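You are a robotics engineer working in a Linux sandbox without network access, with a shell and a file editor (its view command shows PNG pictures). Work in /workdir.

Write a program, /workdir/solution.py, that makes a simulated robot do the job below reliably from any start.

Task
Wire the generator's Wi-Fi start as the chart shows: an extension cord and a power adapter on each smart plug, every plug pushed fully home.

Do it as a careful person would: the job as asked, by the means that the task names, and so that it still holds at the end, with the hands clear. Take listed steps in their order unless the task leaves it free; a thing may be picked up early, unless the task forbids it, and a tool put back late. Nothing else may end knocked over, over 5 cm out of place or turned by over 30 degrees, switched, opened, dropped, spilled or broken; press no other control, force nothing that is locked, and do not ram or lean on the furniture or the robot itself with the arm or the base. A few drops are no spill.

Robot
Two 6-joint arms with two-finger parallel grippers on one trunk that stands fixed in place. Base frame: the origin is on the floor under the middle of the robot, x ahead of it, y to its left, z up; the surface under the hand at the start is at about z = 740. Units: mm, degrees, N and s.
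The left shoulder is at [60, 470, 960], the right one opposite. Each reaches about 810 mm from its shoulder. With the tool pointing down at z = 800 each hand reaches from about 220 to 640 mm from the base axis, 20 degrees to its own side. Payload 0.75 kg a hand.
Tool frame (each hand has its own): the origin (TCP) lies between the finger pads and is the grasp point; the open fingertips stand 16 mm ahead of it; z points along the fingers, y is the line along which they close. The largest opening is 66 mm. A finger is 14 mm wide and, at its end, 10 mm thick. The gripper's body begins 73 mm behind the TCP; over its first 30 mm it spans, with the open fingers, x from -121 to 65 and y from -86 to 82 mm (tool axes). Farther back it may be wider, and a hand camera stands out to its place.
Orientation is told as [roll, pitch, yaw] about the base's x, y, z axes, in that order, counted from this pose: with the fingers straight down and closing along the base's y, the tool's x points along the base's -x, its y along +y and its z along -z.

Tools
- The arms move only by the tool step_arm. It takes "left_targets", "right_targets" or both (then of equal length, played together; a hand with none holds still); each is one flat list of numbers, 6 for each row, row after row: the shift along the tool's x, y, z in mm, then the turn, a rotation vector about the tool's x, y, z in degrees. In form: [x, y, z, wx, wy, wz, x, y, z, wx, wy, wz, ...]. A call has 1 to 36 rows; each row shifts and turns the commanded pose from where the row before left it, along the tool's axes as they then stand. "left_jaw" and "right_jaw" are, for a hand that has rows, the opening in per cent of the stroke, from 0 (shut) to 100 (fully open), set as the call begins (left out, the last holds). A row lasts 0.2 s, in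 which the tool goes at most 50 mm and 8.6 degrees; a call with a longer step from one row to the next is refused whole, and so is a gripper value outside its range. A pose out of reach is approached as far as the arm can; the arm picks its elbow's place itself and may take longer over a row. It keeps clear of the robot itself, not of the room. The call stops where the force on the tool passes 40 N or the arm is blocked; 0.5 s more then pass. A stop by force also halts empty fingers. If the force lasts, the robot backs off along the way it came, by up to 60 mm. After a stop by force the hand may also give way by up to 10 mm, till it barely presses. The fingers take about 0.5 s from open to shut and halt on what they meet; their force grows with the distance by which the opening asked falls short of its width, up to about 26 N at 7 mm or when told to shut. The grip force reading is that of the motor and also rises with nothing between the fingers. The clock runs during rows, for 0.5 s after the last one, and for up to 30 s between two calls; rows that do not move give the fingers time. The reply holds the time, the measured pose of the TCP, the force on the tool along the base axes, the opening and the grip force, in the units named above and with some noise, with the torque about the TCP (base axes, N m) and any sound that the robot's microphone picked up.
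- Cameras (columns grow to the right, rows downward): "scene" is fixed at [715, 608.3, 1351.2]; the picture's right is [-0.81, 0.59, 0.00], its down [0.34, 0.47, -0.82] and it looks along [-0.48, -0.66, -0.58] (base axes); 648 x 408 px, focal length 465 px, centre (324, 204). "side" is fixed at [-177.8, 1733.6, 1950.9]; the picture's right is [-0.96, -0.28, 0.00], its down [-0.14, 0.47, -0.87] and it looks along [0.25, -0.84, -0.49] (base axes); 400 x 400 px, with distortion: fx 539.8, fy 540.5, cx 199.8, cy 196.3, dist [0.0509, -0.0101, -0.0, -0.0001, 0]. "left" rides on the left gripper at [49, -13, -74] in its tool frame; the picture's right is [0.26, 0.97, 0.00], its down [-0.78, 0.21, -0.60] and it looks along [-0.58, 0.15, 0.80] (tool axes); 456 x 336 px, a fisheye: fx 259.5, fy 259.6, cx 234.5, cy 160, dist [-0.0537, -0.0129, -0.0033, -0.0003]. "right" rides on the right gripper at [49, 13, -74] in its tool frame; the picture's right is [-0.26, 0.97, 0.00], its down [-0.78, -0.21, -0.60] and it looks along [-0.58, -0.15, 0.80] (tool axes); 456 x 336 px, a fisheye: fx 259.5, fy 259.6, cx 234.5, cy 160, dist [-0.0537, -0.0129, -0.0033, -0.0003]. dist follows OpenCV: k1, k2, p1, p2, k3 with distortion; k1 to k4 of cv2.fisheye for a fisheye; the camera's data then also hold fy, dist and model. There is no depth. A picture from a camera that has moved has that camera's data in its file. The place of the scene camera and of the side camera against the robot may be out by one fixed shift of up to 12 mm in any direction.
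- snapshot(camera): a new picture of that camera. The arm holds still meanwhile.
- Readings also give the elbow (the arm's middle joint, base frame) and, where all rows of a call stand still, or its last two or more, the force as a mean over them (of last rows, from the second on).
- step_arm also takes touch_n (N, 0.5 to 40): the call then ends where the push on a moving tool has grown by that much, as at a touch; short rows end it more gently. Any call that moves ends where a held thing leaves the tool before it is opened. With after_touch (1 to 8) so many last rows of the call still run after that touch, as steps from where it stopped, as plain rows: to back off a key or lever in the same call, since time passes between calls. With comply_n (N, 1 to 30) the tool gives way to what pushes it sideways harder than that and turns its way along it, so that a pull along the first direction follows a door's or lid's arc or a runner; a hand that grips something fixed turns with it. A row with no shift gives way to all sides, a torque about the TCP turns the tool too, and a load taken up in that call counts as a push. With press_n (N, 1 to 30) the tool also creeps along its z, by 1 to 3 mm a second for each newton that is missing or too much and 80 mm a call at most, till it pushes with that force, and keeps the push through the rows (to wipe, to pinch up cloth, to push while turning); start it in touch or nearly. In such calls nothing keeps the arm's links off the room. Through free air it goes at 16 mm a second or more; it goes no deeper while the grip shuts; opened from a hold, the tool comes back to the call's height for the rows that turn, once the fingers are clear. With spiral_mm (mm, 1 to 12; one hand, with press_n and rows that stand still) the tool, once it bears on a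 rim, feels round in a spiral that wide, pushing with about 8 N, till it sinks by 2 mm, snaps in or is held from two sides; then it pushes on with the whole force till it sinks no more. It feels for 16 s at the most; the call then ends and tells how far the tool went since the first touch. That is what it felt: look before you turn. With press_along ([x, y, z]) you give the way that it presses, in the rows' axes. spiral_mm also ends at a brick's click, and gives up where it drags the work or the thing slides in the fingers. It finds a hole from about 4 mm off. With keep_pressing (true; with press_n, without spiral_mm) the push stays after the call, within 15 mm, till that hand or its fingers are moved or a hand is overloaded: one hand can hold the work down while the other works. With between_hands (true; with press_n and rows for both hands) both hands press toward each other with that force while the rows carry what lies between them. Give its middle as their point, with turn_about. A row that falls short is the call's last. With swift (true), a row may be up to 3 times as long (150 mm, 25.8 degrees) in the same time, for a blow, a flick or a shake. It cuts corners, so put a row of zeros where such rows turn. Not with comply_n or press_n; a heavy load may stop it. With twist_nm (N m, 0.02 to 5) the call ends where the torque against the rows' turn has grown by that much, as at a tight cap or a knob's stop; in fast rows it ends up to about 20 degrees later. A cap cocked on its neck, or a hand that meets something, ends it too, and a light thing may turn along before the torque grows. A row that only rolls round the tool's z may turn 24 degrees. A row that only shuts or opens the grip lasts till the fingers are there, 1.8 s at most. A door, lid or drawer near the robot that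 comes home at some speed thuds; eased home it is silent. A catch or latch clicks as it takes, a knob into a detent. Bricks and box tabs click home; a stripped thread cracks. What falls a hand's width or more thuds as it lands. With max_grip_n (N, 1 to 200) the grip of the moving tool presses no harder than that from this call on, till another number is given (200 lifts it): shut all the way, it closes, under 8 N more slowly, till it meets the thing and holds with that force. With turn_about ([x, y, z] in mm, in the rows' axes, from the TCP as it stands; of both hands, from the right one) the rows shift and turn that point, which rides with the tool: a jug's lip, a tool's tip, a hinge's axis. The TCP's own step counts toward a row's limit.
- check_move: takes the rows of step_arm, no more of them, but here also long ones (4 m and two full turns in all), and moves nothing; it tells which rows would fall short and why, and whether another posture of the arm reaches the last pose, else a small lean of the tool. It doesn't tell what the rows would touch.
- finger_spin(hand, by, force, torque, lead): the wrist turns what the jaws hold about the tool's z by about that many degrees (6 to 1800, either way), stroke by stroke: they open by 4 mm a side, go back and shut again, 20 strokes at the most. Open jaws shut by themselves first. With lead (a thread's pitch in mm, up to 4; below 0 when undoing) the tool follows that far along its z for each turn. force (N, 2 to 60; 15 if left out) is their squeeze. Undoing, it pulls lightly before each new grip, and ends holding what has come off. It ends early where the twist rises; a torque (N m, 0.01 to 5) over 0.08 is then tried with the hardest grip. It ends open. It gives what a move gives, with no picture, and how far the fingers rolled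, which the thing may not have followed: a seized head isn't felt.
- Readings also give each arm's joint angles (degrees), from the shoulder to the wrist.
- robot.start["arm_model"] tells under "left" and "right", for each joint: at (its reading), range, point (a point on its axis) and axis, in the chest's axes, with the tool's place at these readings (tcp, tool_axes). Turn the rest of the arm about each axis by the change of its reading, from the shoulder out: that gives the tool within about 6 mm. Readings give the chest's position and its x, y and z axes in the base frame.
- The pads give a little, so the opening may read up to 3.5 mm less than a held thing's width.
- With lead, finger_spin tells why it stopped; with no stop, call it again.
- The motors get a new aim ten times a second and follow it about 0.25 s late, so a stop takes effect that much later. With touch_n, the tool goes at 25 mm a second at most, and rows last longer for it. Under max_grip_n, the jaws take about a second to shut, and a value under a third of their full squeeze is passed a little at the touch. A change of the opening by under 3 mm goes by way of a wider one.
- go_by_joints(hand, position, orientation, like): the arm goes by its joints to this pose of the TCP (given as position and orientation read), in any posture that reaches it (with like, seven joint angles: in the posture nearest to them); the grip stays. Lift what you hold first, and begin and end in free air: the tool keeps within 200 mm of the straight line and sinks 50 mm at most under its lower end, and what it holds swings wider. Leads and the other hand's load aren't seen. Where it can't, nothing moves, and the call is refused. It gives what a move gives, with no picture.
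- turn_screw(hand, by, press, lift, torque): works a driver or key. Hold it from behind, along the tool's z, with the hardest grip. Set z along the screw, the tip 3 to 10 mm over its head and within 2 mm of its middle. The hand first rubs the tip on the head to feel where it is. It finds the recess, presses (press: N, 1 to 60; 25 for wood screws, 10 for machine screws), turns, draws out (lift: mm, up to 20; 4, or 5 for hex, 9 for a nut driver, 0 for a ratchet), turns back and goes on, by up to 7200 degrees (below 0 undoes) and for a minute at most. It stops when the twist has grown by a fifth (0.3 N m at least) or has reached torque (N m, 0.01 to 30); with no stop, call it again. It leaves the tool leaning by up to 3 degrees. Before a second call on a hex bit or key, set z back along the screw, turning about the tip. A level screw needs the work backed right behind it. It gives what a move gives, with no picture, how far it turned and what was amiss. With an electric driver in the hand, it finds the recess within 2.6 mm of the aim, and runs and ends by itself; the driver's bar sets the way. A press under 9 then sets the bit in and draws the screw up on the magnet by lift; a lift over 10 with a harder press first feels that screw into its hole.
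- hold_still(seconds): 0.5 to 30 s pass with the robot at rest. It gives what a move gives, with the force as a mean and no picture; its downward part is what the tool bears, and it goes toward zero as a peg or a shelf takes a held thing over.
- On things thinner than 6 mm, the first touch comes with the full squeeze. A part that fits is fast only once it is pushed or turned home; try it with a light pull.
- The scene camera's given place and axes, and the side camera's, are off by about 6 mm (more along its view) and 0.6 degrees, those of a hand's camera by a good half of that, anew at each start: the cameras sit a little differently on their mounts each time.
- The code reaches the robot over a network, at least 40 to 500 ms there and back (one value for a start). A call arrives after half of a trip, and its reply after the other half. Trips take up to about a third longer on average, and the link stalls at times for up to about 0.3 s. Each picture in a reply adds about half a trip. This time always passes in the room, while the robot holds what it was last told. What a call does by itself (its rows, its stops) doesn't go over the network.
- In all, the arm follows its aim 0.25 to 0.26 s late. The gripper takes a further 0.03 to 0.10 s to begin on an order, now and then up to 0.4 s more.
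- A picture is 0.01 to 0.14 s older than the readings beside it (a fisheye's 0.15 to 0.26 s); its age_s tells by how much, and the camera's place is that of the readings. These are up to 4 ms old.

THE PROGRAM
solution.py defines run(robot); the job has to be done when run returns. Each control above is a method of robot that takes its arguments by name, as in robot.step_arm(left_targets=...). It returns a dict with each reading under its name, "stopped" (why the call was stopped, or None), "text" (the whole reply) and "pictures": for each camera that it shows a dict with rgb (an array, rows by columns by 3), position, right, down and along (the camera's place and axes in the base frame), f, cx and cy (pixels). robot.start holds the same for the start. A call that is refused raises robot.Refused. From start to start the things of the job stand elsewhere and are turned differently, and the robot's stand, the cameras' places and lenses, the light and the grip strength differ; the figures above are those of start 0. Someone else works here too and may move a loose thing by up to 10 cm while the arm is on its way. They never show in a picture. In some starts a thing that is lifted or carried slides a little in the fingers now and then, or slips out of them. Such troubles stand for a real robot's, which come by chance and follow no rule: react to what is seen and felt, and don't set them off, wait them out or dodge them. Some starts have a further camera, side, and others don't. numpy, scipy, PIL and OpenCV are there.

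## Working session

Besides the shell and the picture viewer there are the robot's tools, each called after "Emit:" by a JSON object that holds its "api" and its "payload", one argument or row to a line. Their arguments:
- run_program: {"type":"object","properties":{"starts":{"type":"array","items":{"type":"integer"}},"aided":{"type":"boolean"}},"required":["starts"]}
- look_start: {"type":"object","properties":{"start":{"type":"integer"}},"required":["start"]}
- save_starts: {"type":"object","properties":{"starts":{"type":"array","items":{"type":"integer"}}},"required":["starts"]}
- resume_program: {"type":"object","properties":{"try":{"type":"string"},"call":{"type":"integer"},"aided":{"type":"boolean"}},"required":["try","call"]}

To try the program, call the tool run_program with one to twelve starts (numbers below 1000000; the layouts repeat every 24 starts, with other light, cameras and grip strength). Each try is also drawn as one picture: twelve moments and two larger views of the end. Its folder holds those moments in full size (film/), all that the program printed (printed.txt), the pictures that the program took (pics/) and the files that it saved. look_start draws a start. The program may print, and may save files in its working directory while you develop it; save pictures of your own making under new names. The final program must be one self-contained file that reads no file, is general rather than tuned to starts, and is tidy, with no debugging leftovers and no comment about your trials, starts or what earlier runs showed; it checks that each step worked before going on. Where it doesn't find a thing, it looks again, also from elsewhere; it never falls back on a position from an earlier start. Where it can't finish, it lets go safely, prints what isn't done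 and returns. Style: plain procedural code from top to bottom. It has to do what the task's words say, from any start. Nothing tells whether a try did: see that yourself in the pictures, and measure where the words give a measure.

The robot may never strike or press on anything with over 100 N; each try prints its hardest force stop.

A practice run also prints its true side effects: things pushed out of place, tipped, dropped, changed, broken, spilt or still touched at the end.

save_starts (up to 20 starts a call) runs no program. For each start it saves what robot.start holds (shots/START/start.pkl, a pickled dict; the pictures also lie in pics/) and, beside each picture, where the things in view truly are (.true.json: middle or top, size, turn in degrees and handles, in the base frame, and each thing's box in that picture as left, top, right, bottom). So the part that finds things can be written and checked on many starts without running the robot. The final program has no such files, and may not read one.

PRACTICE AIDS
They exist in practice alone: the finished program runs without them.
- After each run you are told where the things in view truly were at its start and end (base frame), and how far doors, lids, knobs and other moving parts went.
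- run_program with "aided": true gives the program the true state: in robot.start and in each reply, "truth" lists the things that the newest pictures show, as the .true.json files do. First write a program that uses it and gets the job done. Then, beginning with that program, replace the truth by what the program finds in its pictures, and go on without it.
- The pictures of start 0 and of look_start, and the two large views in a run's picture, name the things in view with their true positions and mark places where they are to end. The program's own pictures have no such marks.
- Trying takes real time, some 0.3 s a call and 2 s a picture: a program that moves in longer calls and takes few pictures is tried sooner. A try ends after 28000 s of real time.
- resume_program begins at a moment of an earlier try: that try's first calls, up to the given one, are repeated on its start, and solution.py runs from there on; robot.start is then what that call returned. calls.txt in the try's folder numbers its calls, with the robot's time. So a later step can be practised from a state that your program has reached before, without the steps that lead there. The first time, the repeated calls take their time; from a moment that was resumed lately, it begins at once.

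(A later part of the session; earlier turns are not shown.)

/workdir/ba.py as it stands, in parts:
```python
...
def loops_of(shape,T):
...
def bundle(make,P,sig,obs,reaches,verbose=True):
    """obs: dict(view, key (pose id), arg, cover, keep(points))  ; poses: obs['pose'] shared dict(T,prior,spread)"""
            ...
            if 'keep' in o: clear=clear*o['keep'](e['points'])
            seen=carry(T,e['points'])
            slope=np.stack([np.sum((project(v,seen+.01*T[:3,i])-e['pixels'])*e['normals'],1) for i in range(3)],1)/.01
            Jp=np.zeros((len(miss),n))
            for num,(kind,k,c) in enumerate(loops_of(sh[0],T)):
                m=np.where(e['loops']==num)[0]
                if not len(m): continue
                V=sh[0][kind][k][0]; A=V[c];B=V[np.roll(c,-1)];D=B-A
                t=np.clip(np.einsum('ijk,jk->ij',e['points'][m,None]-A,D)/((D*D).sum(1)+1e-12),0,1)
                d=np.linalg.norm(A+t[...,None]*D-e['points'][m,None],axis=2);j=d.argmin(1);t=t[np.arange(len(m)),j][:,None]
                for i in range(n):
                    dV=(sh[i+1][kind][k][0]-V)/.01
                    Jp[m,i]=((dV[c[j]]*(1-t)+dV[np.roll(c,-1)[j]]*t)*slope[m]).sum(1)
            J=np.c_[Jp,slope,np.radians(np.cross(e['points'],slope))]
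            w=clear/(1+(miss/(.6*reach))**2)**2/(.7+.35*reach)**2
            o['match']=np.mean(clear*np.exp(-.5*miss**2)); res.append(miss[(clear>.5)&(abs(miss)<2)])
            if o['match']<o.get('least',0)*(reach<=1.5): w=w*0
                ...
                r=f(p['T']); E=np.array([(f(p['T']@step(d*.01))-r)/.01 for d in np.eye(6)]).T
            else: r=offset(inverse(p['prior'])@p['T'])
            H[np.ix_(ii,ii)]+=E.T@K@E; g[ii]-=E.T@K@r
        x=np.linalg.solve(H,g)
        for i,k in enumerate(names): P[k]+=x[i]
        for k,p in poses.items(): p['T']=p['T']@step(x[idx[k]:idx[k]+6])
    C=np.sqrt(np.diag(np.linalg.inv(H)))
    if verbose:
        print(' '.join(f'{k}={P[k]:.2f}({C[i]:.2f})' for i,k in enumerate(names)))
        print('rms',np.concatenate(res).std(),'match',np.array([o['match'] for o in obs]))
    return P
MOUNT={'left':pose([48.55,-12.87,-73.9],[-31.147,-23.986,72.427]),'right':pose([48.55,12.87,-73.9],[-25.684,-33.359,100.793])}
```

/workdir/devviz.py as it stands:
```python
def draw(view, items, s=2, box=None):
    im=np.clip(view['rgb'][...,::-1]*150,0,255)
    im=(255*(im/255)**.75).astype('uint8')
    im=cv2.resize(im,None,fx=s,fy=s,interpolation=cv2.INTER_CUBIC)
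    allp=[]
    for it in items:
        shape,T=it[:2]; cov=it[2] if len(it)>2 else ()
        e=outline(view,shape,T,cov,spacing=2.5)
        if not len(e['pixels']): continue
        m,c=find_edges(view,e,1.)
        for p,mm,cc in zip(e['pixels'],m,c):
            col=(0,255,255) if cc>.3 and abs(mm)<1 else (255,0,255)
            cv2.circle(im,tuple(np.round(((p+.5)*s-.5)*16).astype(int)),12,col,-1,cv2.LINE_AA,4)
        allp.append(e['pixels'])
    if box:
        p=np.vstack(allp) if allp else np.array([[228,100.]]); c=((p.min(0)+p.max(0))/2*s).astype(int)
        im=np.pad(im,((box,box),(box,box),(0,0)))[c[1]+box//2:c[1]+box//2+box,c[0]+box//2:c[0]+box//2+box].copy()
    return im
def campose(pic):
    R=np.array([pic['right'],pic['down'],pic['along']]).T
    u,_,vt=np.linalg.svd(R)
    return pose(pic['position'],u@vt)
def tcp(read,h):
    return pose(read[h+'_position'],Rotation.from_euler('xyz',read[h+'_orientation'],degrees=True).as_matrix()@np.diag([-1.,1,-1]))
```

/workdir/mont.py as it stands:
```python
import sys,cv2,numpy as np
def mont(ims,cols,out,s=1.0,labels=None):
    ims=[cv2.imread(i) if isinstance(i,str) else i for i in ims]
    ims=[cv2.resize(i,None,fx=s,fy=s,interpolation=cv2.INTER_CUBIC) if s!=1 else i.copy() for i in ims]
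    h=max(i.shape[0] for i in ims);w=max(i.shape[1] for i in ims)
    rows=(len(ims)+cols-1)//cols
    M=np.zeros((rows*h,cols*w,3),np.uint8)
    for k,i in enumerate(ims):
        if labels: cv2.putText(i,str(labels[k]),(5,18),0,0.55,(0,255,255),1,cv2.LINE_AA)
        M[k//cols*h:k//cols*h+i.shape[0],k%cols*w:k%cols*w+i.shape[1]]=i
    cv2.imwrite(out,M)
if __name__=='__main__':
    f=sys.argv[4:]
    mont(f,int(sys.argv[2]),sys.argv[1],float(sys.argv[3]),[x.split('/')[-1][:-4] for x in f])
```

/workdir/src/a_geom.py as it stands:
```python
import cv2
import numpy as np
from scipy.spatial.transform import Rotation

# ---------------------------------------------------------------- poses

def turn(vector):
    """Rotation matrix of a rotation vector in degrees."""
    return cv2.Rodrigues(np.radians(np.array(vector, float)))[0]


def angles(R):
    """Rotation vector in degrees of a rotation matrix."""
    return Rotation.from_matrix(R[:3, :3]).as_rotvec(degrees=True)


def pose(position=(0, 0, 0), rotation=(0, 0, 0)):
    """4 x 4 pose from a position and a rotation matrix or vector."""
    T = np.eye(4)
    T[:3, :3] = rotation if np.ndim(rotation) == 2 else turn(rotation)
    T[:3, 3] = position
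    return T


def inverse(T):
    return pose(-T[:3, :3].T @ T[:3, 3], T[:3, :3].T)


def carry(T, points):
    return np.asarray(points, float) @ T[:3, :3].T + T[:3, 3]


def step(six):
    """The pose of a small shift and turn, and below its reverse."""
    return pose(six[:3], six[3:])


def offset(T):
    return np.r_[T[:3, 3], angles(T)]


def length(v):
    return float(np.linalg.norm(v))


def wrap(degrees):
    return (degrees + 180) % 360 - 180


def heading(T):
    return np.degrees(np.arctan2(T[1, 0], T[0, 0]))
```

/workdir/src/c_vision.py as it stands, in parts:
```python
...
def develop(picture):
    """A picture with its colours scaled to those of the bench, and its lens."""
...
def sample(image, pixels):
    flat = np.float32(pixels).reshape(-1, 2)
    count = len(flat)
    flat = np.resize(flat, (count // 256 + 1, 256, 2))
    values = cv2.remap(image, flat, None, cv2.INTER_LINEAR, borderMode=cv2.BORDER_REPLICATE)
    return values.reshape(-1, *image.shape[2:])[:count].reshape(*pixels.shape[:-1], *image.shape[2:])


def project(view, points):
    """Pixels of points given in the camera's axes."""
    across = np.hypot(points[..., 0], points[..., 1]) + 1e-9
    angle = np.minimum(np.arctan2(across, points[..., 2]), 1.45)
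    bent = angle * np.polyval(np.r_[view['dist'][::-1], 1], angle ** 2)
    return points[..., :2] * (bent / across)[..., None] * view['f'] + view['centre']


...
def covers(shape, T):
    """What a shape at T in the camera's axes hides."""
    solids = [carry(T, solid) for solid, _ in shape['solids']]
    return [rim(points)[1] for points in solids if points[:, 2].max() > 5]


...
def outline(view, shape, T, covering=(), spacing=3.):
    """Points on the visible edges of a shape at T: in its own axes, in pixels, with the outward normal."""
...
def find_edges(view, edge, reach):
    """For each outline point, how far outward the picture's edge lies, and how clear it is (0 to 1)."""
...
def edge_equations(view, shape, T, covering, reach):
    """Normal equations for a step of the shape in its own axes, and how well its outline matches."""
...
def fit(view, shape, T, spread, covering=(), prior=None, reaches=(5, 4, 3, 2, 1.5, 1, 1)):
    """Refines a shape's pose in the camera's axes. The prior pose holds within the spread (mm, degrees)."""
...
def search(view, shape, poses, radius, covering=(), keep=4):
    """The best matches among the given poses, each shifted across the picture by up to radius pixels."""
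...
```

View /workdir/v/a.png

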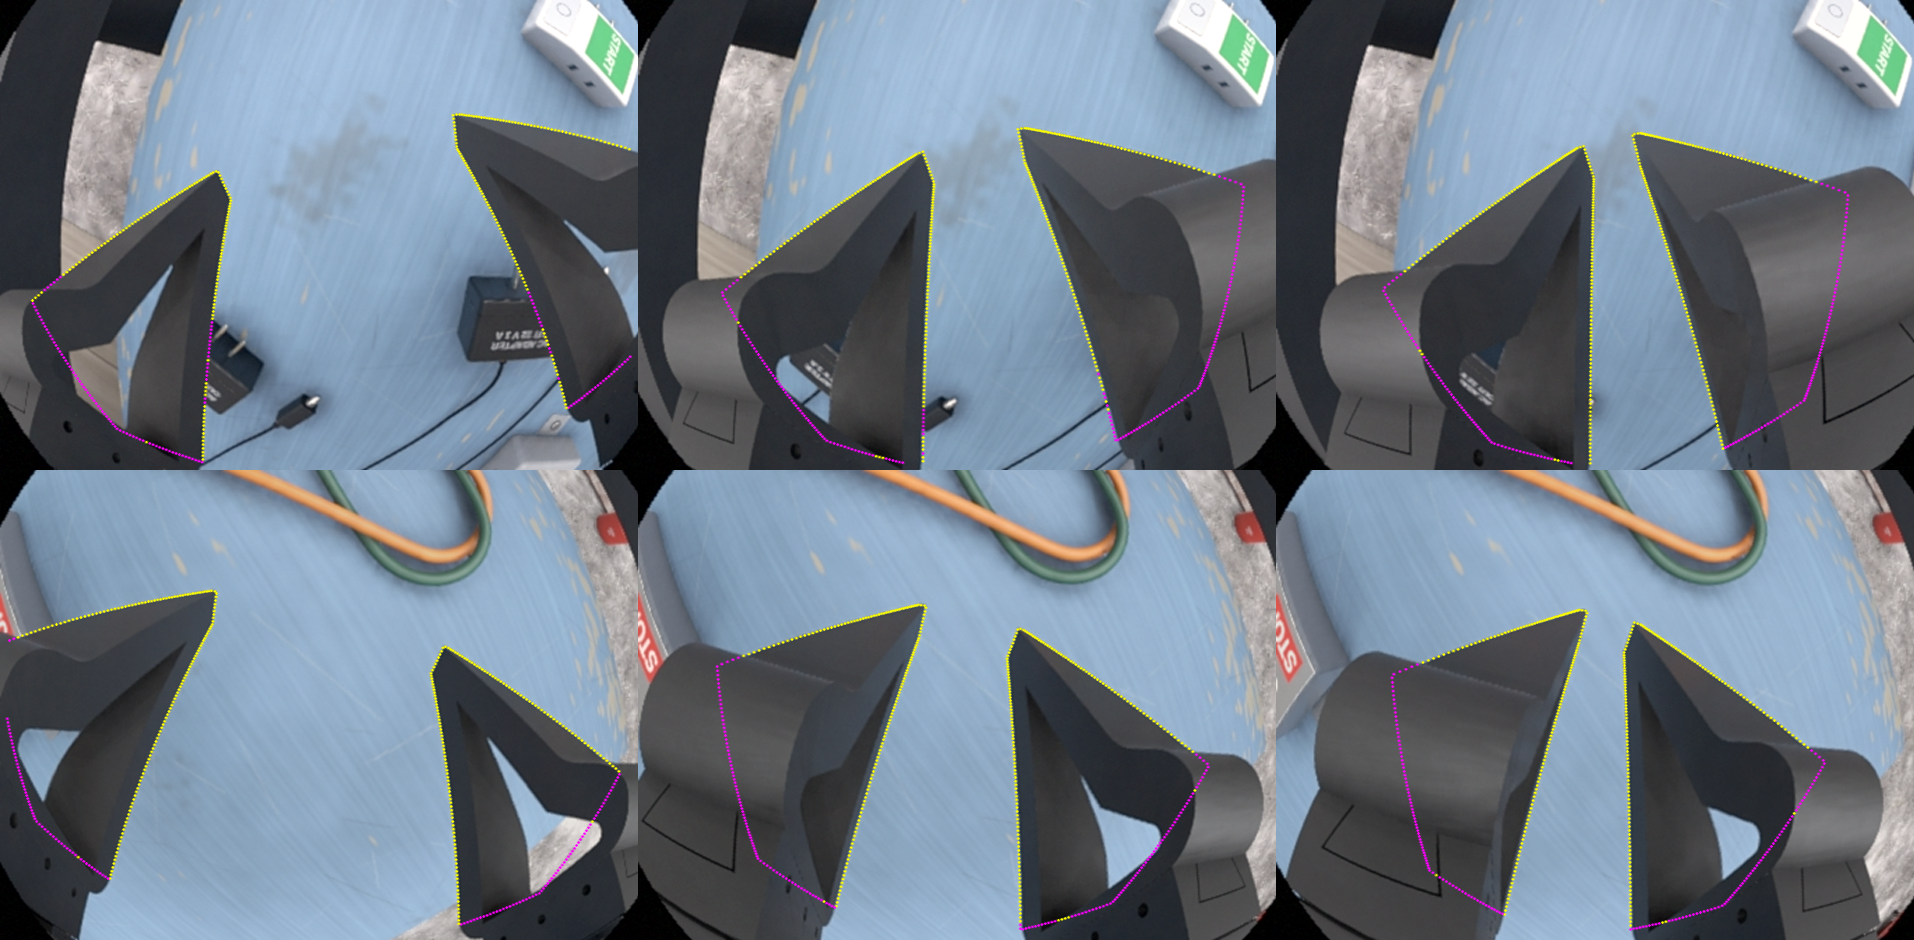

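```bash
cd /workdir; cat > shapes0.py <<'E'
def ring(x, wide, high, radius, y=0., z=0.):
    """A rectangle with rounded corners across the x axis; wide and high are its half sizes."""
    return [(x, y + sy * (wide - radius + radius * np.cos(a)), z + sz * (high - radius + radius * np.sin(a)))
            for sy in (1, -1) for sz in (1, -1) for a in np.radians([0, 22.5, 45, 67.5, 90])]
def block(back, front, wide, high, radius, y=0., z=0.):
    """A box with all edges rounded."""
    return np.array([point for x, way in ((back, 1), (front, -1)) for a in np.radians([0, 30, 60, 85])
                     for cut in [radius * (1 - np.cos(a))]
                     for point in ring(x + way * radius * (1 - np.sin(a)), wide - cut, high - cut, radius - cut, y, z)])
def patch(x0, x1, y0, y1, z):
    return np.array([(x0, y0, z), (x1, y0, z), (x1, y1, z), (x0, y1, z)], float)
def blades(P):
    return [(np.array([(x, y + dy, z) for x in (0, P['bl']) for dy in (-P['bt'], P['bt']) for z in (-P['bh'], P['bh'])]), 'white') for y in (-P['bs'], P['bs'])]
def slots(x,way,P,y0=0,z0=0):
    return [(np.array([(x,y0+y-P['sw'],z0-P['sh']),(x,y0+y+P['sw'],z0-P['sh']),(x,y0+y+P['sw'],z0+P['sh']),(x,y0+y-P['sw'],z0+P['sh'])])[::way],'hole') for y in (-6.35,6.35)]
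def finger_shape(o):
    V=np.array([[-1.87,.1,17.02],[8.17,.1,17.02],[7.62,2.09,18.13],[-26.31,6.75,-52],[14,7.75,-45],[19.68,26,-40],[-10,20,-52]])+[0,o/2,0]
    B=np.array([[x,y,z] for x,z in ((24,-40),(31,-52),(25,-75),(-20,-75),(-22,-52)) for y in (7,32)])+[0,o/2,0]
    return {'solids':[(V,'black'),(V*[1,-1,1],'black'),(B,None),(B*[1,-1,1],None)],'marks':[]}
def cord(P,kind):
    col='orange' if 'orange' in kind else 'moss'
    body=np.array(ring(0,P['w0']-P['e'],P['h0']-P['e'],P['r0']-P['e'])+ring(-P['e'],P['w0'],P['h0'],P['r0'])+ring(P['x1'],P['w1'],P['h1'],P['r1'])+ring(P['x2'],P['w2'],P['h2'],P['r2']))
    tail=np.array(ring(P['x2'],P['w3'],P['h3'],P['r2'])+ring(P['x4'],P['w4'],P['w4'],P['w4']))
    lead=np.array(ring(-50,4,4,4)+ring(-60,5,5,5))
    plug='plug' in kind
    return {'solids':[(body,col),(tail,col),(lead,None)]+(blades(P) if plug else []),'marks':[] if plug else slots(0,1,P)}
def smart(P,kind):
    mid=(P['ya']+P['yb'])/2; hw=(P['yb']-P['ya'])/2
    a=block(P['xb'],0,(P['ys']+P['r']-P['ya'])/2,(P['zt']-P['zb'])/2,P['r'],(P['ys']+P['r']+P['ya'])/2,(P['zt']+P['zb'])/2)
    b=block(P['xb']+P['tx'],-P['tx'],hw-1,(P['ze']-P['zb2'])/2,P['r'],mid+1,(P['ze']+P['zb2'])/2)
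    return {'solids':[(np.vstack([a,b]),'white')]+blades(P),'marks':[(patch(P['t0'],P['t1'],P['t2'],P['t3'],P['zt']+P['tz']),kind)]+slots(P['xb'],-1,P,P['sy'],P['sz'])}
def adapter(P,kind):
    return {'solids':[(block(P['xb'],0,P['w'],P['h'],P['r'],P['y'],P['z']),'black'),(np.array(ring(P['xb'],3.5,3.5,3.5)+ring(-47,2.5,2.5,2.5)),None)]+blades(P),'marks':[]}
def barrel(P,kind):
    body=np.array(ring(0,P['w']-P['e'],P['w']-P['e'],P['r']-P['e'])+ring(-P['e'],P['w'],P['w'],P['r'])+ring(P['xb']+P['e'],P['w'],P['w'],P['r'])+ring(P['xb'],P['w']-P['e'],P['w']-P['e'],P['r']-P['e']))
    tail=np.array(ring(P['xb'],P['r1'],P['r1'],P['r1'])+ring(P['xt'],P['r2'],P['r2'],P['r2']))
    tip=np.array(ring(0,P['rt'],P['rt'],P['rt'])+ring(P['l']-1.2,P['rt'],P['rt'],P['rt'])+ring(P['l'],P['re'],P['re'],P['re']))
    return {'solids':[(body,'black'),(tail,'black'),(tip,'white'),(np.array(ring(P['xt']+1,1.6,1.6,1.6)+ring(P['xt']-6,2,2,2)),None)],'marks':[]}
E
cat > parts1.py <<'E'
exec(open('ba.py').read()+open('shapes0.py').read())
import sys
L5=pickle.load(open('runs/005_start0/log.pkl','rb'));L6=pickle.load(open('runs/006_start0/log.pkl','rb'))
CAM={'left':MOUNT['left']@step([.65,.44,1.47,-.22,-.08,-.11]),'right':MOUNT['right']@step([-3.36,1.94,5.3,.07,.29,.1])}
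B=dict(bl=16,bt=.75,bh=3.15,bs=6.35); SL=dict(sw=1.2,sh=4)
def obj(c,yaw,dx,dy=0,dz=0): return pose(c,[0,0,yaw])@pose([dx,dy,dz])
which=sys.argv[1]; sig=dict(bs=0,bt=.2,bh=.3,bl=.5,e=.3)
if which=='smart':
    make=smart;P=dict(B,**SL,xb=-36,ya=-25,yb=37,ys=14,r=2.5,zt=15.5,zb=-15.5,ze=9,zb2=-15.5,tx=0,t0=-34,t1=-2,t2=-20,t3=11,tz=.1,sy=0,sz=0); sig.update(tz=0,ze=5,ys=5)
    J=[(l,'green',obj([419,-11,755.5],78,10,-6)) for l in L6[:8]+[L5[i] for i in (0,1,2,3,4,6,7,8,9,10,11)]]
if which=='adapter':
    make=adapter;P=dict(B,xb=-36,w=28,h=15,r=2,y=0,z=0)
    J=[(l,'',obj([432,-165,755],107,15.5)) for l in L6[8:23]]
if which=='barrel':
    make=barrel;P=dict(w=6.5,e=.7,r=2.5,xb=-26,r1=3.5,r2=2.3,xt=-37,rt=2.75,l=9,re=1.8);sig.update(w=0)
    J=[(l,'',obj([493,-144,746.5],107,14)) for l in L6[22:30]+[L6[i] for i in (14,16,20)]]
if which=='cord':
    make=cord;P=dict(B,**SL,e=1,w0=13,h0=10.5,r0=4,x1=-17,w1=13.5,h1=10.5,r1=4,x2=-31,w2=9.5,h2=8.5,r2=6,w3=9.5,h3=8.5,x4=-52,w4=5.5)
    J=[(l,'orange socket',obj([407,91,750],-47,26)) for l in L5[37:49]]+[(l,'orange plug',obj([452,105,751],-59,18)) for l in L5[48:58]+[L5[42],L5[43]]]
obs=[]
for l,arg,W in J:
    h=l['cam'];v=develop(l['pic']);C=tcp(l['read'],h)@CAM[h]
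    cov=covers(finger_shape(l['read'][h+'_opening']),inverse(CAM[h]));sh=make(P,arg)
    c=search(v,sh,[inverse(C)@W@pose(rotation=[0,0,a])@pose([0,0,z]) for a in(-8,-4,0,4,8) for z in (-5,0,5)],36,cov,3)
    f=max((fit(v,sh,T,[8,8,8,3,3,4],cov) for T in c),key=lambda f:f['match'])
    obs.append(dict(view=v,arg=arg,cover=cov,pose=dict(T=f['T'],prior=inverse(C)@W,spread=[15,15,10,4,4,4]),C=C,W=W,least=.3,h=h))
bundle(make,P,sig,obs,[3,2,2,2,2,2,2,2,1.5,1.5,1.5,1,1,1,1,1])
for o in obs:
    Ct=o['W']@inverse(o['pose']['T']); Tt=Ct@inverse(CAM[o['h']]); Tr=o['C']@inverse(CAM[o['h']])
    print(o['h'][0],(Tt[:3,3]-Tr[:3,3]).round(1),angles(Tt@inverse(Tr)).round(1),angles(inverse(Tr)@Tt).round(1))
mont([draw(o['view'],[(make(P,o['arg']),o['pose']['T'],o['cover'])],3 if which in('barrel','cord') else 2.2,400) for o in obs[::1+(len(obs)>16)][:10]],5,'v/a.png')
E
time python3 parts1.py smart
```

```text
bl=15.18(0.11) bt=0.66(0.04) bh=2.68(0.10) sw=1.39(0.16) sh=4.00(0.28) xb=-36.92(0.16) ya=-25.53(0.13) yb=35.66(0.15) ys=16.28(0.34) r=2.58(0.10) zt=15.47(0.12) zb=-15.94(0.28) ze=9.45(0.18) zb2=-14.17(0.24) tx=0.09(0.05) t0=-33.85(0.14) t1=-3.23(0.05) t2=-19.47(0.11) t3=10.14(0.08) sy=-0.22(0.19) sz=-0.98(0.34)
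rms 0.3071032120897077 match [0.98 0.97 0.96 0.91 0.82 0.8  0.98 0.77 0.98 0.95 0.9  0.93 0.9  0.89 0.93 0.89 0.9  0.9  0.72]
r [ 4.2 -4.3 -2.5] [-1.9 -0.6  1.1] [-1.3 -0.4 -1.8]
r [-0.8 -3.1 -4.4] [-2.3 -0.3  1.9] [ 0.6 -2.2 -1.8]
r [ 1.  -5.2 -3.4] [-2.4 -0.1  1.4] [ 2.  -1.8 -0.6]
r [ 4.9 -4.1 -0.3] [-2.8 -1.7  0.8] [ 2.4 -1.7 -1.6]
r [ 2.8 -3.8 -3.1] [-2.6 -0.9  0.9] [ 2.1  1.2 -1.6]
r [ 1.2 -3.7 -3.7] [-2.4  0.2  1.8] [-0.8  2.4 -1.6]
r [ 5.2 -5.4  1.4] [-1.6 -0.6  0.2] [-0.9  1.4 -0.7]
r [ 1.5 -6.3 -3.4] [-3.  -0.   0.7] [-2.7  1.5  0.1]
r [ 5.1 -3.9 -2.1] [-1.9 -0.7  1. ] [-1.2 -0.3 -1.9]
r [-1.4 -2.1 -4.1] [-1.9  0.1  2.4] [ 1.3 -1.9 -2. ]
r [ 0.2 -4.4 -3.9] [-2.4  0.   1.6] [ 2.3 -1.7 -0.5]
r [ 3.2 -5.2  0.3] [-2.7 -1.   0.5] [ 1.1 -2.6 -0.7]
r [ 4.7 -4.3  3.3] [-2.5 -1.4  0.4] [ 1.  -2.6 -0.5]
r [ 4.1 -5.1  0.2] [-2.6 -1.2  0.5] [ 1.2 -2.6 -0.7]
r [ 0.9 -8.7 -5.7] [-3.5 -0.5  0. ] [ 3.  -1.9 -0.2]
r [ 5.6 -3.8  5.2] [-1.9 -1.6  2.2] [ 0.7 -2.4 -2.2]
r [ 4.  -7.8 -0.2] [-2.7 -1.3  2.3] [ 1.5 -2.4 -2.5]
r [ 3.6 -7.6 -0.1] [-2.7 -1.3  2.2] [ 1.9 -2.1 -2.4]
r [ 0.7 -9.9 -2.9] [-1.9 -1.   2.2] [ 1.4 -1.5 -2.3]
real	0m17.910s
user	0m15.601s
sys	0m0.460s
```

View /workdir/v/a.png

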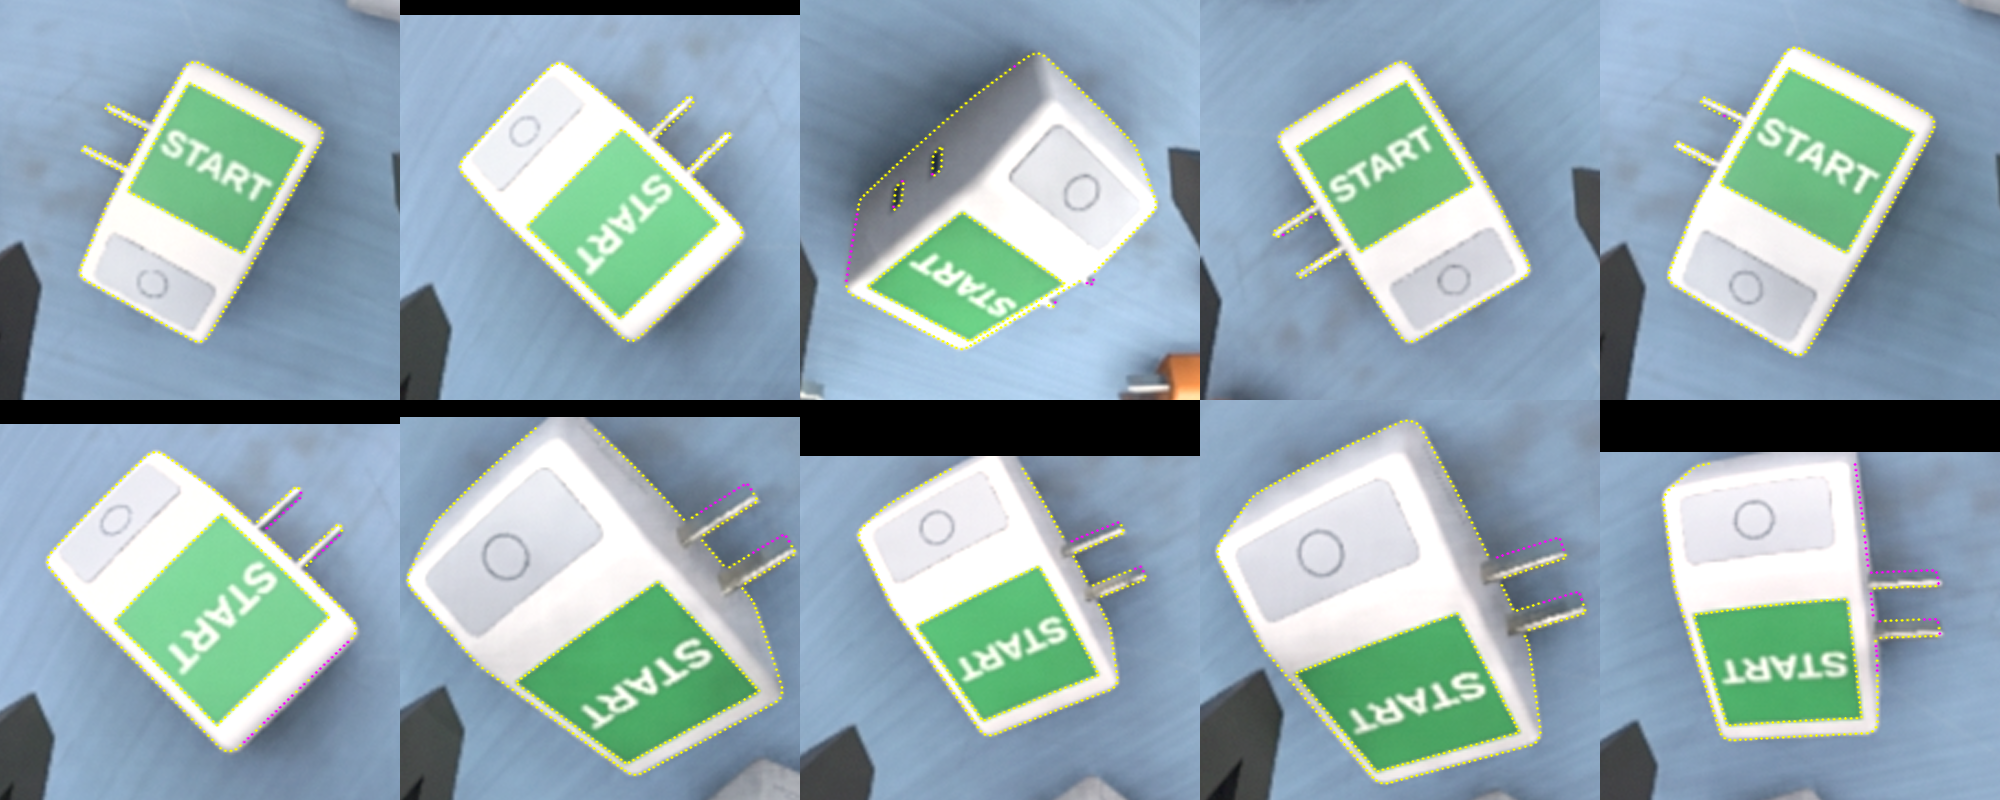

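```bash
cd /workdir; cat > box0.py <<'E'
exec(open('ba.py').read()+open('shapes0.py').read())
L6=pickle.load(open('runs/006_start0/log.pkl','rb'))
CAM={'left':MOUNT['left']@step([.65,.44,1.47,-.22,-.08,-.11]),'right':MOUNT['right']@step([-3.36,1.94,5.3,.07,.29,.1])}
out=[]
for i,c,z in [(40,[560,215],778),(43,[560,215],778),(36,[535,-325],775),(38,[535,-325],775)]:
    l=L6[i];h=l['cam'];v=develop(l['pic']);T=tcp(l['read'],h)
    if h=='right': T=pose([3,-4,-2])@pose(T[:3,3],turn([-2.3,-.6,1.2])@T[:3,:3])
    C=T@CAM[h]
    X,Y=np.meshgrid(np.arange(-60,60,.25),np.arange(80,-80,-.25))
    im=sample(v['rgb'],project(v,carry(inverse(C),np.stack([X+c[0],Y+c[1],0*X+z],-1))))
    im=np.clip(im[...,::-1]*130,0,255).astype('uint8').copy()
    for k in range(0,640,40):
        cv2.line(im,(k,0),(k,640),(0,255,255),1);cv2.line(im,(0,k),(480,k),(0,255,255),1)
        cv2.putText(im,str(k//4-60),(k+2,630),0,.4,(0,0,255));cv2.putText(im,str(80-k//4),(2,k+12),0,.4,(0,0,255))
    out.append(im)
mont(out,4,'v/a.png')
E
python3 box0.py
```

```text
(no output)
```

View /workdir/v/a.png

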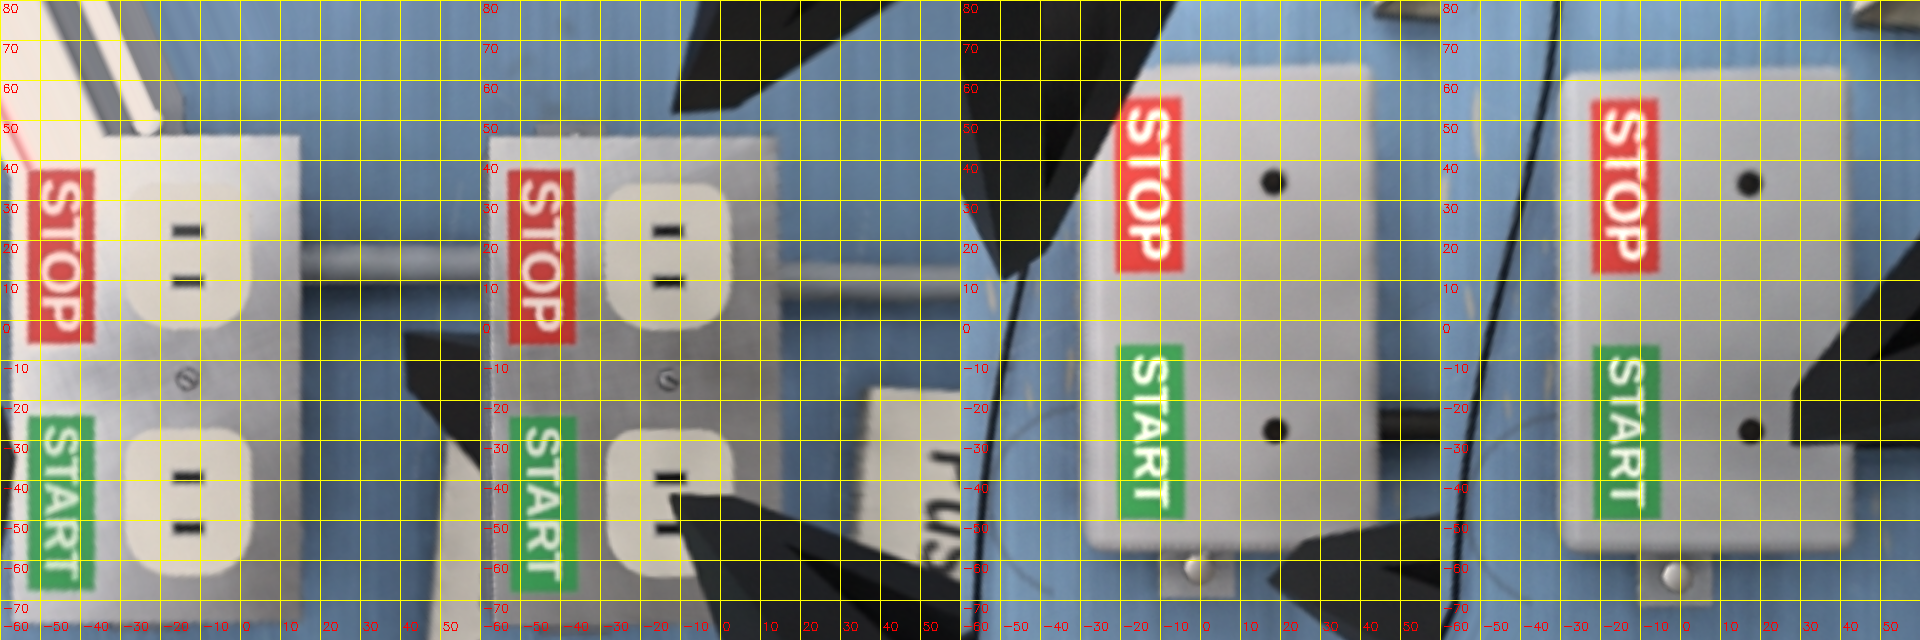

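```bash
cd /workdir; python3 - <<'E'
s=open('shapes0.py').read()
a=s.index('def blades');b=s.index('def slots')
s=s[:a]+"""def blades(P):
    return [(patch(0,P['bl'],y-P['bt'],y+P['bt'],P['bh']), 'white') for y in (-P['bs'], P['bs'])]
"""+s[b:]
s+='''
def flat_ring(x,y,z,lx,ly,r):
    a=np.radians([0,22.5,45,67.5,90]);o=[]
    for k,(sx,sy) in enumerate([(1,1),(-1,1),(-1,-1),(1,-1)]):
        o+=[(x+sx*(lx-r)+r*np.cos(b+k*np.pi/2),y+sy*(ly-r)+r*np.sin(b+k*np.pi/2),z) for b in a]
    return np.array(o)
def box(P,kind):
    M=[(patch(P['l0'],P['l1'],s*P['s']-P['lw'],s*P['s']+P['lw'],P['lz']),c) for s,c in((-1,'green'),(1,'red'))]
    for s in(-1,1):
        if kind=='outlet':
            M+=[(patch(-P['sh'],P['sh'],s*P['s']+y-P['sw'],s*P['s']+y+P['sw'],0),'hole') for y in(-P['ss'],P['ss'])]
            M+=[(flat_ring(0,s*P['s'],P['fz'],P['fx'],P['fy'],P['fr']),'bright')]
        else: M+=[(flat_ring(0,s*P['s'],0,P['hr'],P['hr'],P['hr']-.001),'hole')]
    return {'solids':[(block(P['x0'],P['x1'],P['w'],(P['H']+P['lz'])/2,P['r'],0,(P['lz']-P['H'])/2),'white')],'marks':M}
'''
open('shapes0.py','w').write(s)
E
cat > joint.py <<'E'
exec(open('ba.py').read()+open('shapes0.py').read())
L5=pickle.load(open('runs/005_start0/log.pkl','rb'));L6=pickle.load(open('runs/006_start0/log.pkl','rb'));L3=pickle.load(open('runs/003_start0/log.pkl','rb'))
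CAM={'left':MOUNT['left']@step([.65,.44,1.47,-.22,-.08,-.11]),'right':MOUNT['right']@step([-3.36,1.94,5.3,.07,.29,.1])}
B=dict(bl=15.5,bt=.75,bh=3.15,bs=6.35); SL=dict(sw=1.3,sh=4)
K={'smart':(smart,dict(B,**SL,xb=-36.9,ya=-25.5,yb=36,ys=16,r=2.5,zt=15.5,zb=-15.5,ze=9.4,zb2=-15,tx=0,t0=-33.8,t1=-3.2,t2=-19.5,t3=10.1,tz=.1,sy=0,sz=0),dict(tz=0,tx=0,zb=0,bh=0)),
 'adapter':(adapter,dict(B,xb=-36,w=28,h=15,r=2,y=0,z=0),dict(z=0,bh=0,h=0)),
 'barrel':(barrel,dict(w=6.5,e=.7,r=2.5,xb=-26,r1=3.5,r2=2.3,xt=-37,rt=2.75,l=9,re=1.8),dict(e=.3)),
 'cord':(cord,dict(B,**SL,e=1,w0=13,h0=10.5,r0=4,x1=-17,w1=13.5,h1=10.5,r1=4,x2=-31,w2=9.5,h2=8.5,r2=6,w3=9.5,h3=8.5,x4=-52,w4=5.5),dict(e=.3,bh=0)),
 'outlet':(box,dict(l0=-40,l1=-23.5,s=31,lw=22,lz=0,sh=4,sw=1.3,ss=6.35,fz=0,fx=16,fy=18,fr=10,x0=-45,x1=27,w=61,H=38,r=1),dict(H=5,fz=0)),
 'relay':(box,dict(l0=-40,l1=-23,s=31,lw=22,lz=0,hr=3.3,x0=-47,x1=25,w=61,H=35,r=3),dict(H=5,lz=0))}
def obj(c,yaw,dx,dy=0): return pose(c,[0,0,yaw])@pose([dx,dy,0])
fl=[.4,.4,.05,.05,.05,.4]; fr=[3,3,.05,.05,.05,.6]; co=[.6,.6,.4,2,1,1]
O={'gs':['smart','green',obj([419,-11,755.5],78,10.7,-5.3),[.6,.6,.05,.05,.05,.4]],'rs':['smart','red',obj([520,-49,755.5],98,10.7,-5.3),[.6,.6,.05,.05,.05,.4]],
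   'a1':['adapter','',obj([432,-165,755],107,15.7),[.6,.4,.05,.05,.05,.4]],'a2':['adapter','',obj([286,-256,755],66,15.7),[.6,.4,.05,.05,.05,.4]],
   'b1':['barrel','',obj([493,-144,746.5],107,14),[.6,.4,.1,.3,.3,.4]],'b2':['barrel','',obj([345,-279,746.5],66,14),[.6,.4,.1,.3,.3,.4]],
   'os':['cord','orange socket',obj([392,80,750.3],-59,26),co],'os2':['cord','orange socket',obj([407,91,750.3],-47,26),co],'op':['cord','orange plug',obj([452,105,750.6],-59,18),co],
   'gc':['cord','green socket',obj([265,74,750.3],-95,26),co],
   'ou':['outlet','outlet',pose([547,200,778]),[20,20,3,.05,.05,5]],'re':['relay','relay',pose([553,-321,775]),[20,20,3,.05,.05,5]]}
pics=[(l,0) for l in L6[:48]+L5[:4]+[l for l in L3 if l['cam'] in('left','right')]]+[(l,1) for l in L5[37:58]]
obs=[];C=[];C0=[]
for l,moved in pics:
    h=l['cam'];v=develop(l['pic']);T=tcp(l['read'],h)
    if h=='right': T=pose([3,-4,-2])@pose(T[:3,3],turn([-2.3,-.6,1.2])@T[:3,:3])
    Cc=T@CAM[h];cov=covers(finger_shape(l['read'][h+'_opening']),inverse(CAM[h]));mine=[]
    for k,(kind,arg,W,_) in O.items():
        if k==('os' if moved else 'os2') or (moved and k in('gs','rs')): continue
        T=inverse(Cc)@W; sh=K[kind][0](K[kind][1],arg)
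        if length(T[:3,3])>(300 if kind in('outlet','relay','smart') else 220) or T[2,3]<40: continue
        if outline(v,sh,T,cov)['share']<.55: continue
        c=search(v,sh,[T@pose([0,0,z],[0,0,a]) for a in(-4,0,4) for z in (-4,0,4)],24,cov,2)
        if not c: continue
        f=max((fit(v,sh,T,[5,5,5,2,2,3],cov) for T in c),key=lambda f:f['match'])
        if f['match']>.55 and f['share']>.5: mine.append(dict(view=v,k=k,cover=cov,T=f['T'],cam=len(C),match=f['match'],h=h))
    if mine: obs+=mine;C.append(Cc);C0.append(Cc)
print(len(C),len(obs),{k:sum(o['k']==k for o in obs) for k in O})
pickle.dump((obs,C,O,{k:v[1:] for k,v in K.items()},[ ]),open('joint0.pkl','wb'))
E
cat > joint2.py <<'E'
exec(open('ba.py').read()+open('shapes0.py').read())
obs,C,O,K,_=pickle.load(open('joint0.pkl','rb'));C0=[c.copy() for c in C]
MK=dict(smart=smart,adapter=adapter,barrel=barrel,cord=cord,outlet=box,relay=box)
idx={};n=0
for kind,(P,sig) in K.items():
    for k in P:
        if sig.get(k,2)>0: idx[kind,k]=n;n+=1
P0={k:dict(v[0]) for k,v in K.items()};W0={k:o[2].copy() for k,o in O.items()}
oi={k:n+6*i for i,k in enumerate(O)};ci=n+6*len(O);N=ci+6*len(C)
def adj(T): return np.array([offset(inverse(T)@inverse(step(d*.01))@T)/.01 for d in np.eye(6)]).T
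for it,reach in enumerate([0]*4+[2]*5+[1.5]*3+[1]*6):
    H=np.zeros((N,N));g=np.zeros(N);cache={};res=[]
    for o in obs:
        kind,a,W,_=O[o['k']];P=K[kind][0];names=[k for k in P if (kind,k) in idx]
        T=inverse(C[o['cam']])@W;v=o['view']
        pi=np.r_[oi[o['k']]+np.arange(6),ci+6*o['cam']+np.arange(6)];E=np.c_[np.eye(6),adj(T)]
        if (kind,a) not in cache: cache[kind,a]=[MK[kind](P,a)]+[MK[kind]({**P,k:P[k]+.01},a) for k in names]
        sh=cache[kind,a]
        if reach==0:
            Hh=edge_equations(v,sh[0],o['T'],o['cover'],1)[0]; r=offset(inverse(T)@o['T']); 
            Hh=Hh/(1+(r@Hh@r)/(300 if it>1 else 1e9))
            H[np.ix_(pi,pi)]+=E.T@Hh@E;g[pi]+=E.T@Hh@r;continue
        e=outline(v,sh[0],T,o['cover'],2.)
        if len(e['points'])<8: continue
        miss,clear=find_edges(v,e,reach);seen=carry(T,e['points'])
        slope=np.stack([np.sum((project(v,seen+.01*T[:3,i])-e['pixels'])*e['normals'],1) for i in range(3)],1)/.01
        Jp=np.zeros((len(miss),len(names)))
        for num,(kk,k,c) in enumerate(loops_of(sh[0],T)):
            m=np.where(e['loops']==num)[0]
            if not len(m): continue
            V=sh[0][kk][k][0]; A=V[c];B=V[np.roll(c,-1)];D=B-A
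            t=np.clip(np.einsum('ijk,jk->ij',e['points'][m,None]-A,D)/((D*D).sum(1)+1e-12),0,1)
            d=np.linalg.norm(A+t[...,None]*D-e['points'][m,None],axis=2);j=d.argmin(1);t=t[np.arange(len(m)),j][:,None]
            for i in range(len(names)):
                dV=(sh[i+1][kk][k][0]-V)/.01
                Jp[m,i]=((dV[c[j]]*(1-t)+dV[np.roll(c,-1)[j]]*t)*slope[m]).sum(1)
        J=np.c_[Jp,np.c_[slope,np.radians(np.cross(e['points'],slope))]@E]
        w=clear/(1+(miss/(.6*reach))**2)**2/(.7+.35*reach)**2
        o['match']=np.mean(clear*np.exp(-.5*miss**2)); res.append(miss[(clear>.5)&(abs(miss)<2)])
        ii=np.r_[[idx[kind,k] for k in names],pi].astype(int)
        H[np.ix_(ii,ii)]+=(J.T*w)@J; g[ii]+=(J.T*w)@miss
    for (kind,k),i in idx.items():
        s=1/K[kind][1].get(k,2)**2;H[i,i]+=s;g[i]+=s*(P0[kind][k]-K[kind][0][k])
    for k,o in O.items():
        ii=oi[k]+np.arange(6);s=1/np.square(o[3]);H[ii,ii]+=s;g[ii]+=s*offset(inverse(o[2])@W0[k])
    for i in range(len(C)):
        ii=ci+6*i+np.arange(6);s=1/np.square([12,12,12,4,4,4]);H[ii,ii]+=s;g[ii]+=s*offset(inverse(C[i])@C0[i])
    for k,kind in(('ou','outlet'),('re','relay')):
        J=np.zeros(N);J[oi[k]+2]=1;J[idx[kind,'H']]=-1;r=740-(O[k][2][2,3]-K[kind][0]['H']);H+=100*np.outer(J,J);g+=100*J*r
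    x=np.linalg.solve(H,g)
    for (kind,k),i in idx.items(): K[kind][0][k]+=x[i]
    for k,o in O.items(): o[2]=o[2]@step(x[oi[k]:oi[k]+6])
    for i in range(len(C)): C[i]=C[i]@step(x[ci+6*i:ci+6*i+6])
S=np.sqrt(np.diag(np.linalg.inv(H)))
for kind,(P,_) in K.items(): print(kind,' '.join(f'{k}={P[k]:.2f}' + (f'({S[idx[kind,k]]:.1f})' if S[idx[kind,k]]>.25 else '') for k in P if (kind,k) in idx))
print('rms',np.concatenate(res).std())
for k,o in O.items(): print(k,offset(inverse(W0[k])@o[2]),np.percentile([q['match'] for q in obs if q['k']==k] or [0],[0,20,50]))
CAM={'left':MOUNT['left']@step([.65,.44,1.47,-.22,-.08,-.11]),'right':MOUNT['right']@step([-3.36,1.94,5.3,.07,.29,.1])}
for h in CAM:
    R=[]
    for i in range(len(C)):
        m=[o for o in obs if o['cam']==i]
        if m[0]['h']!=h or len(m)<2: continue
        Tt=C[i]@inverse(CAM[h]);Tr=C0[i]@inverse(CAM[h]);R.append(np.r_[Tt[:3,3]-Tr[:3,3],angles(Tt@inverse(Tr)),angles(inverse(Tr)@Tt)])
    print(h,len(R),np.mean(R,0),np.std(R,0))
sel=[]
for k in('a1','b1','op','ou','re'):
    m=sorted([o for o in obs if o['k']==k],key=lambda o:length(o['T'][:3,3]));sel+=m[:6:2]
mont([draw(o['view'],[(MK[O[o['k']][0]](K[O[o['k']][0]][0],O[o['k']][1]),inverse(C[o['cam']])@O[o['k']][2],o['cover'])],{'a':2.2,'b':4}.get(o['k'][0],2.5 if o['k']=='op' else 1.3),380) for o in sel],5,'v/a.png')
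pickle.dump((obs,C,O,K,C0),open('joint1.pkl','wb'))
E
time python3 joint.py; time python3 joint2.py
```

```text
75 152 {'gs': 19, 'rs': 11, 'a1': 25, 'a2': 2, 'b1': 25, 'b2': 7, 'os': 8, 'os2': 2, 'op': 23, 'gc': 6, 'ou': 11, 're': 13}
smart bl=15.21 bt=0.79 bs=6.35 sw=1.52 sh=4.05 xb=-37.09 ya=-25.80 yb=35.96 ys=16.94(0.4) r=2.86 zt=15.87 ze=9.78 zb2=-13.89 t0=-34.03 t1=-3.26 t2=-19.46 t3=10.20 sy=-0.21 sz=-0.35
adapter bl=15.21 bt=0.80 bs=6.34 xb=-35.90 w=27.71 r=2.39 y=0.02
barrel w=6.32 e=0.84 r=2.80 xb=-25.84 r1=3.72 r2=2.03(0.3) xt=-36.96(2.0) rt=1.41 l=8.48(0.3) re=0.40(0.5)
cord bl=15.16 bt=0.81 bs=6.31 sw=1.24 sh=3.87(0.3) e=1.11 w0=13.30 h0=10.76 r0=5.42(0.3) x1=-19.66 w1=13.25 h1=10.14(0.5) r1=4.77(0.9) x2=-31.09(1.8) w2=9.70(0.6) h2=8.09(0.7) r2=5.46(1.1) w3=9.84(0.4) h3=8.68(0.7) x4=-51.37 w4=5.99
outlet l0=-40.44(0.3) l1=-23.59 s=31.08 lw=21.96 lz=0.12 sh=3.89 sw=1.34 ss=6.37 fx=16.04 fy=18.54 fr=11.66 x0=-44.77(0.3) x1=28.82 w=61.83(0.4) H=38.22(0.5) r=1.12
relay l0=-39.45 l1=-22.62 s=31.06 lw=21.95 hr=3.07 x0=-47.51 x1=26.95 w=62.25(0.3) H=37.43 r=4.85
rms 0.3297706712436909
gs [-0.08  0.7  -0.03  0.01 -0.01 -0.16] [0.59 0.76 0.83]
rs [ 0.46  0.23  0.02  0.04 -0.01 -0.42] [0.74 0.75 0.87]
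a1 [ 0.3  -0.35 -0.01  0.01  0.01 -0.17] [0.71 0.85 0.9 ]
a2 [ 0.23  0.18 -0.    0.   -0.    0.01] [0.89 0.89 0.9 ]
b1 [-0.49  0.09  0.05 -0.03 -0.08 -0.31] [0.57 0.92 0.96]
b2 [-0.85 -0.39 -0.02  0.02 -0.08  0.1 ] [0.68 0.82 0.85]
os [ 0.11  0.18  0.52  0.48 -0.52 -0.05] [0.9  0.91 0.95]
os2 [-0.41 -0.43  0.13 -0.05  0.41  0.64] [0.03 0.05 0.08]
op [ 0.31  0.38 -0.21  0.73  1.59  0.1 ] [0.83 0.89 0.92]
gc [-0.2   0.24  0.06  0.04 -0.12 -0.03] [0.6  0.67 0.77]
ou [ 0.83  0.87  0.23 -0.    0.    0.26] [0.63 0.76 0.79]
re [-2.88  0.54  2.45  0.02  0.01 -0.07] [0.76 0.82 0.92]
left 9 [-0.42 -0.05  0.95  0.53 -0.65 -0.4   0.05 -0.27  0.53] [0.97 0.44 0.4  0.55 0.97 0.28 0.71 1.03 0.51]
right 33 [-2.14  1.32  1.22  0.04  0.63 -0.03  0.09  0.12  0.18] [2.29 1.23 2.14 0.39 0.67 0.72 0.95 0.59 0.48]
real	0m38.202s
user	0m34.451s
sys	0m3.449s

real	0m48.543s
user	0m46.729s
sys	0m1.723s
```

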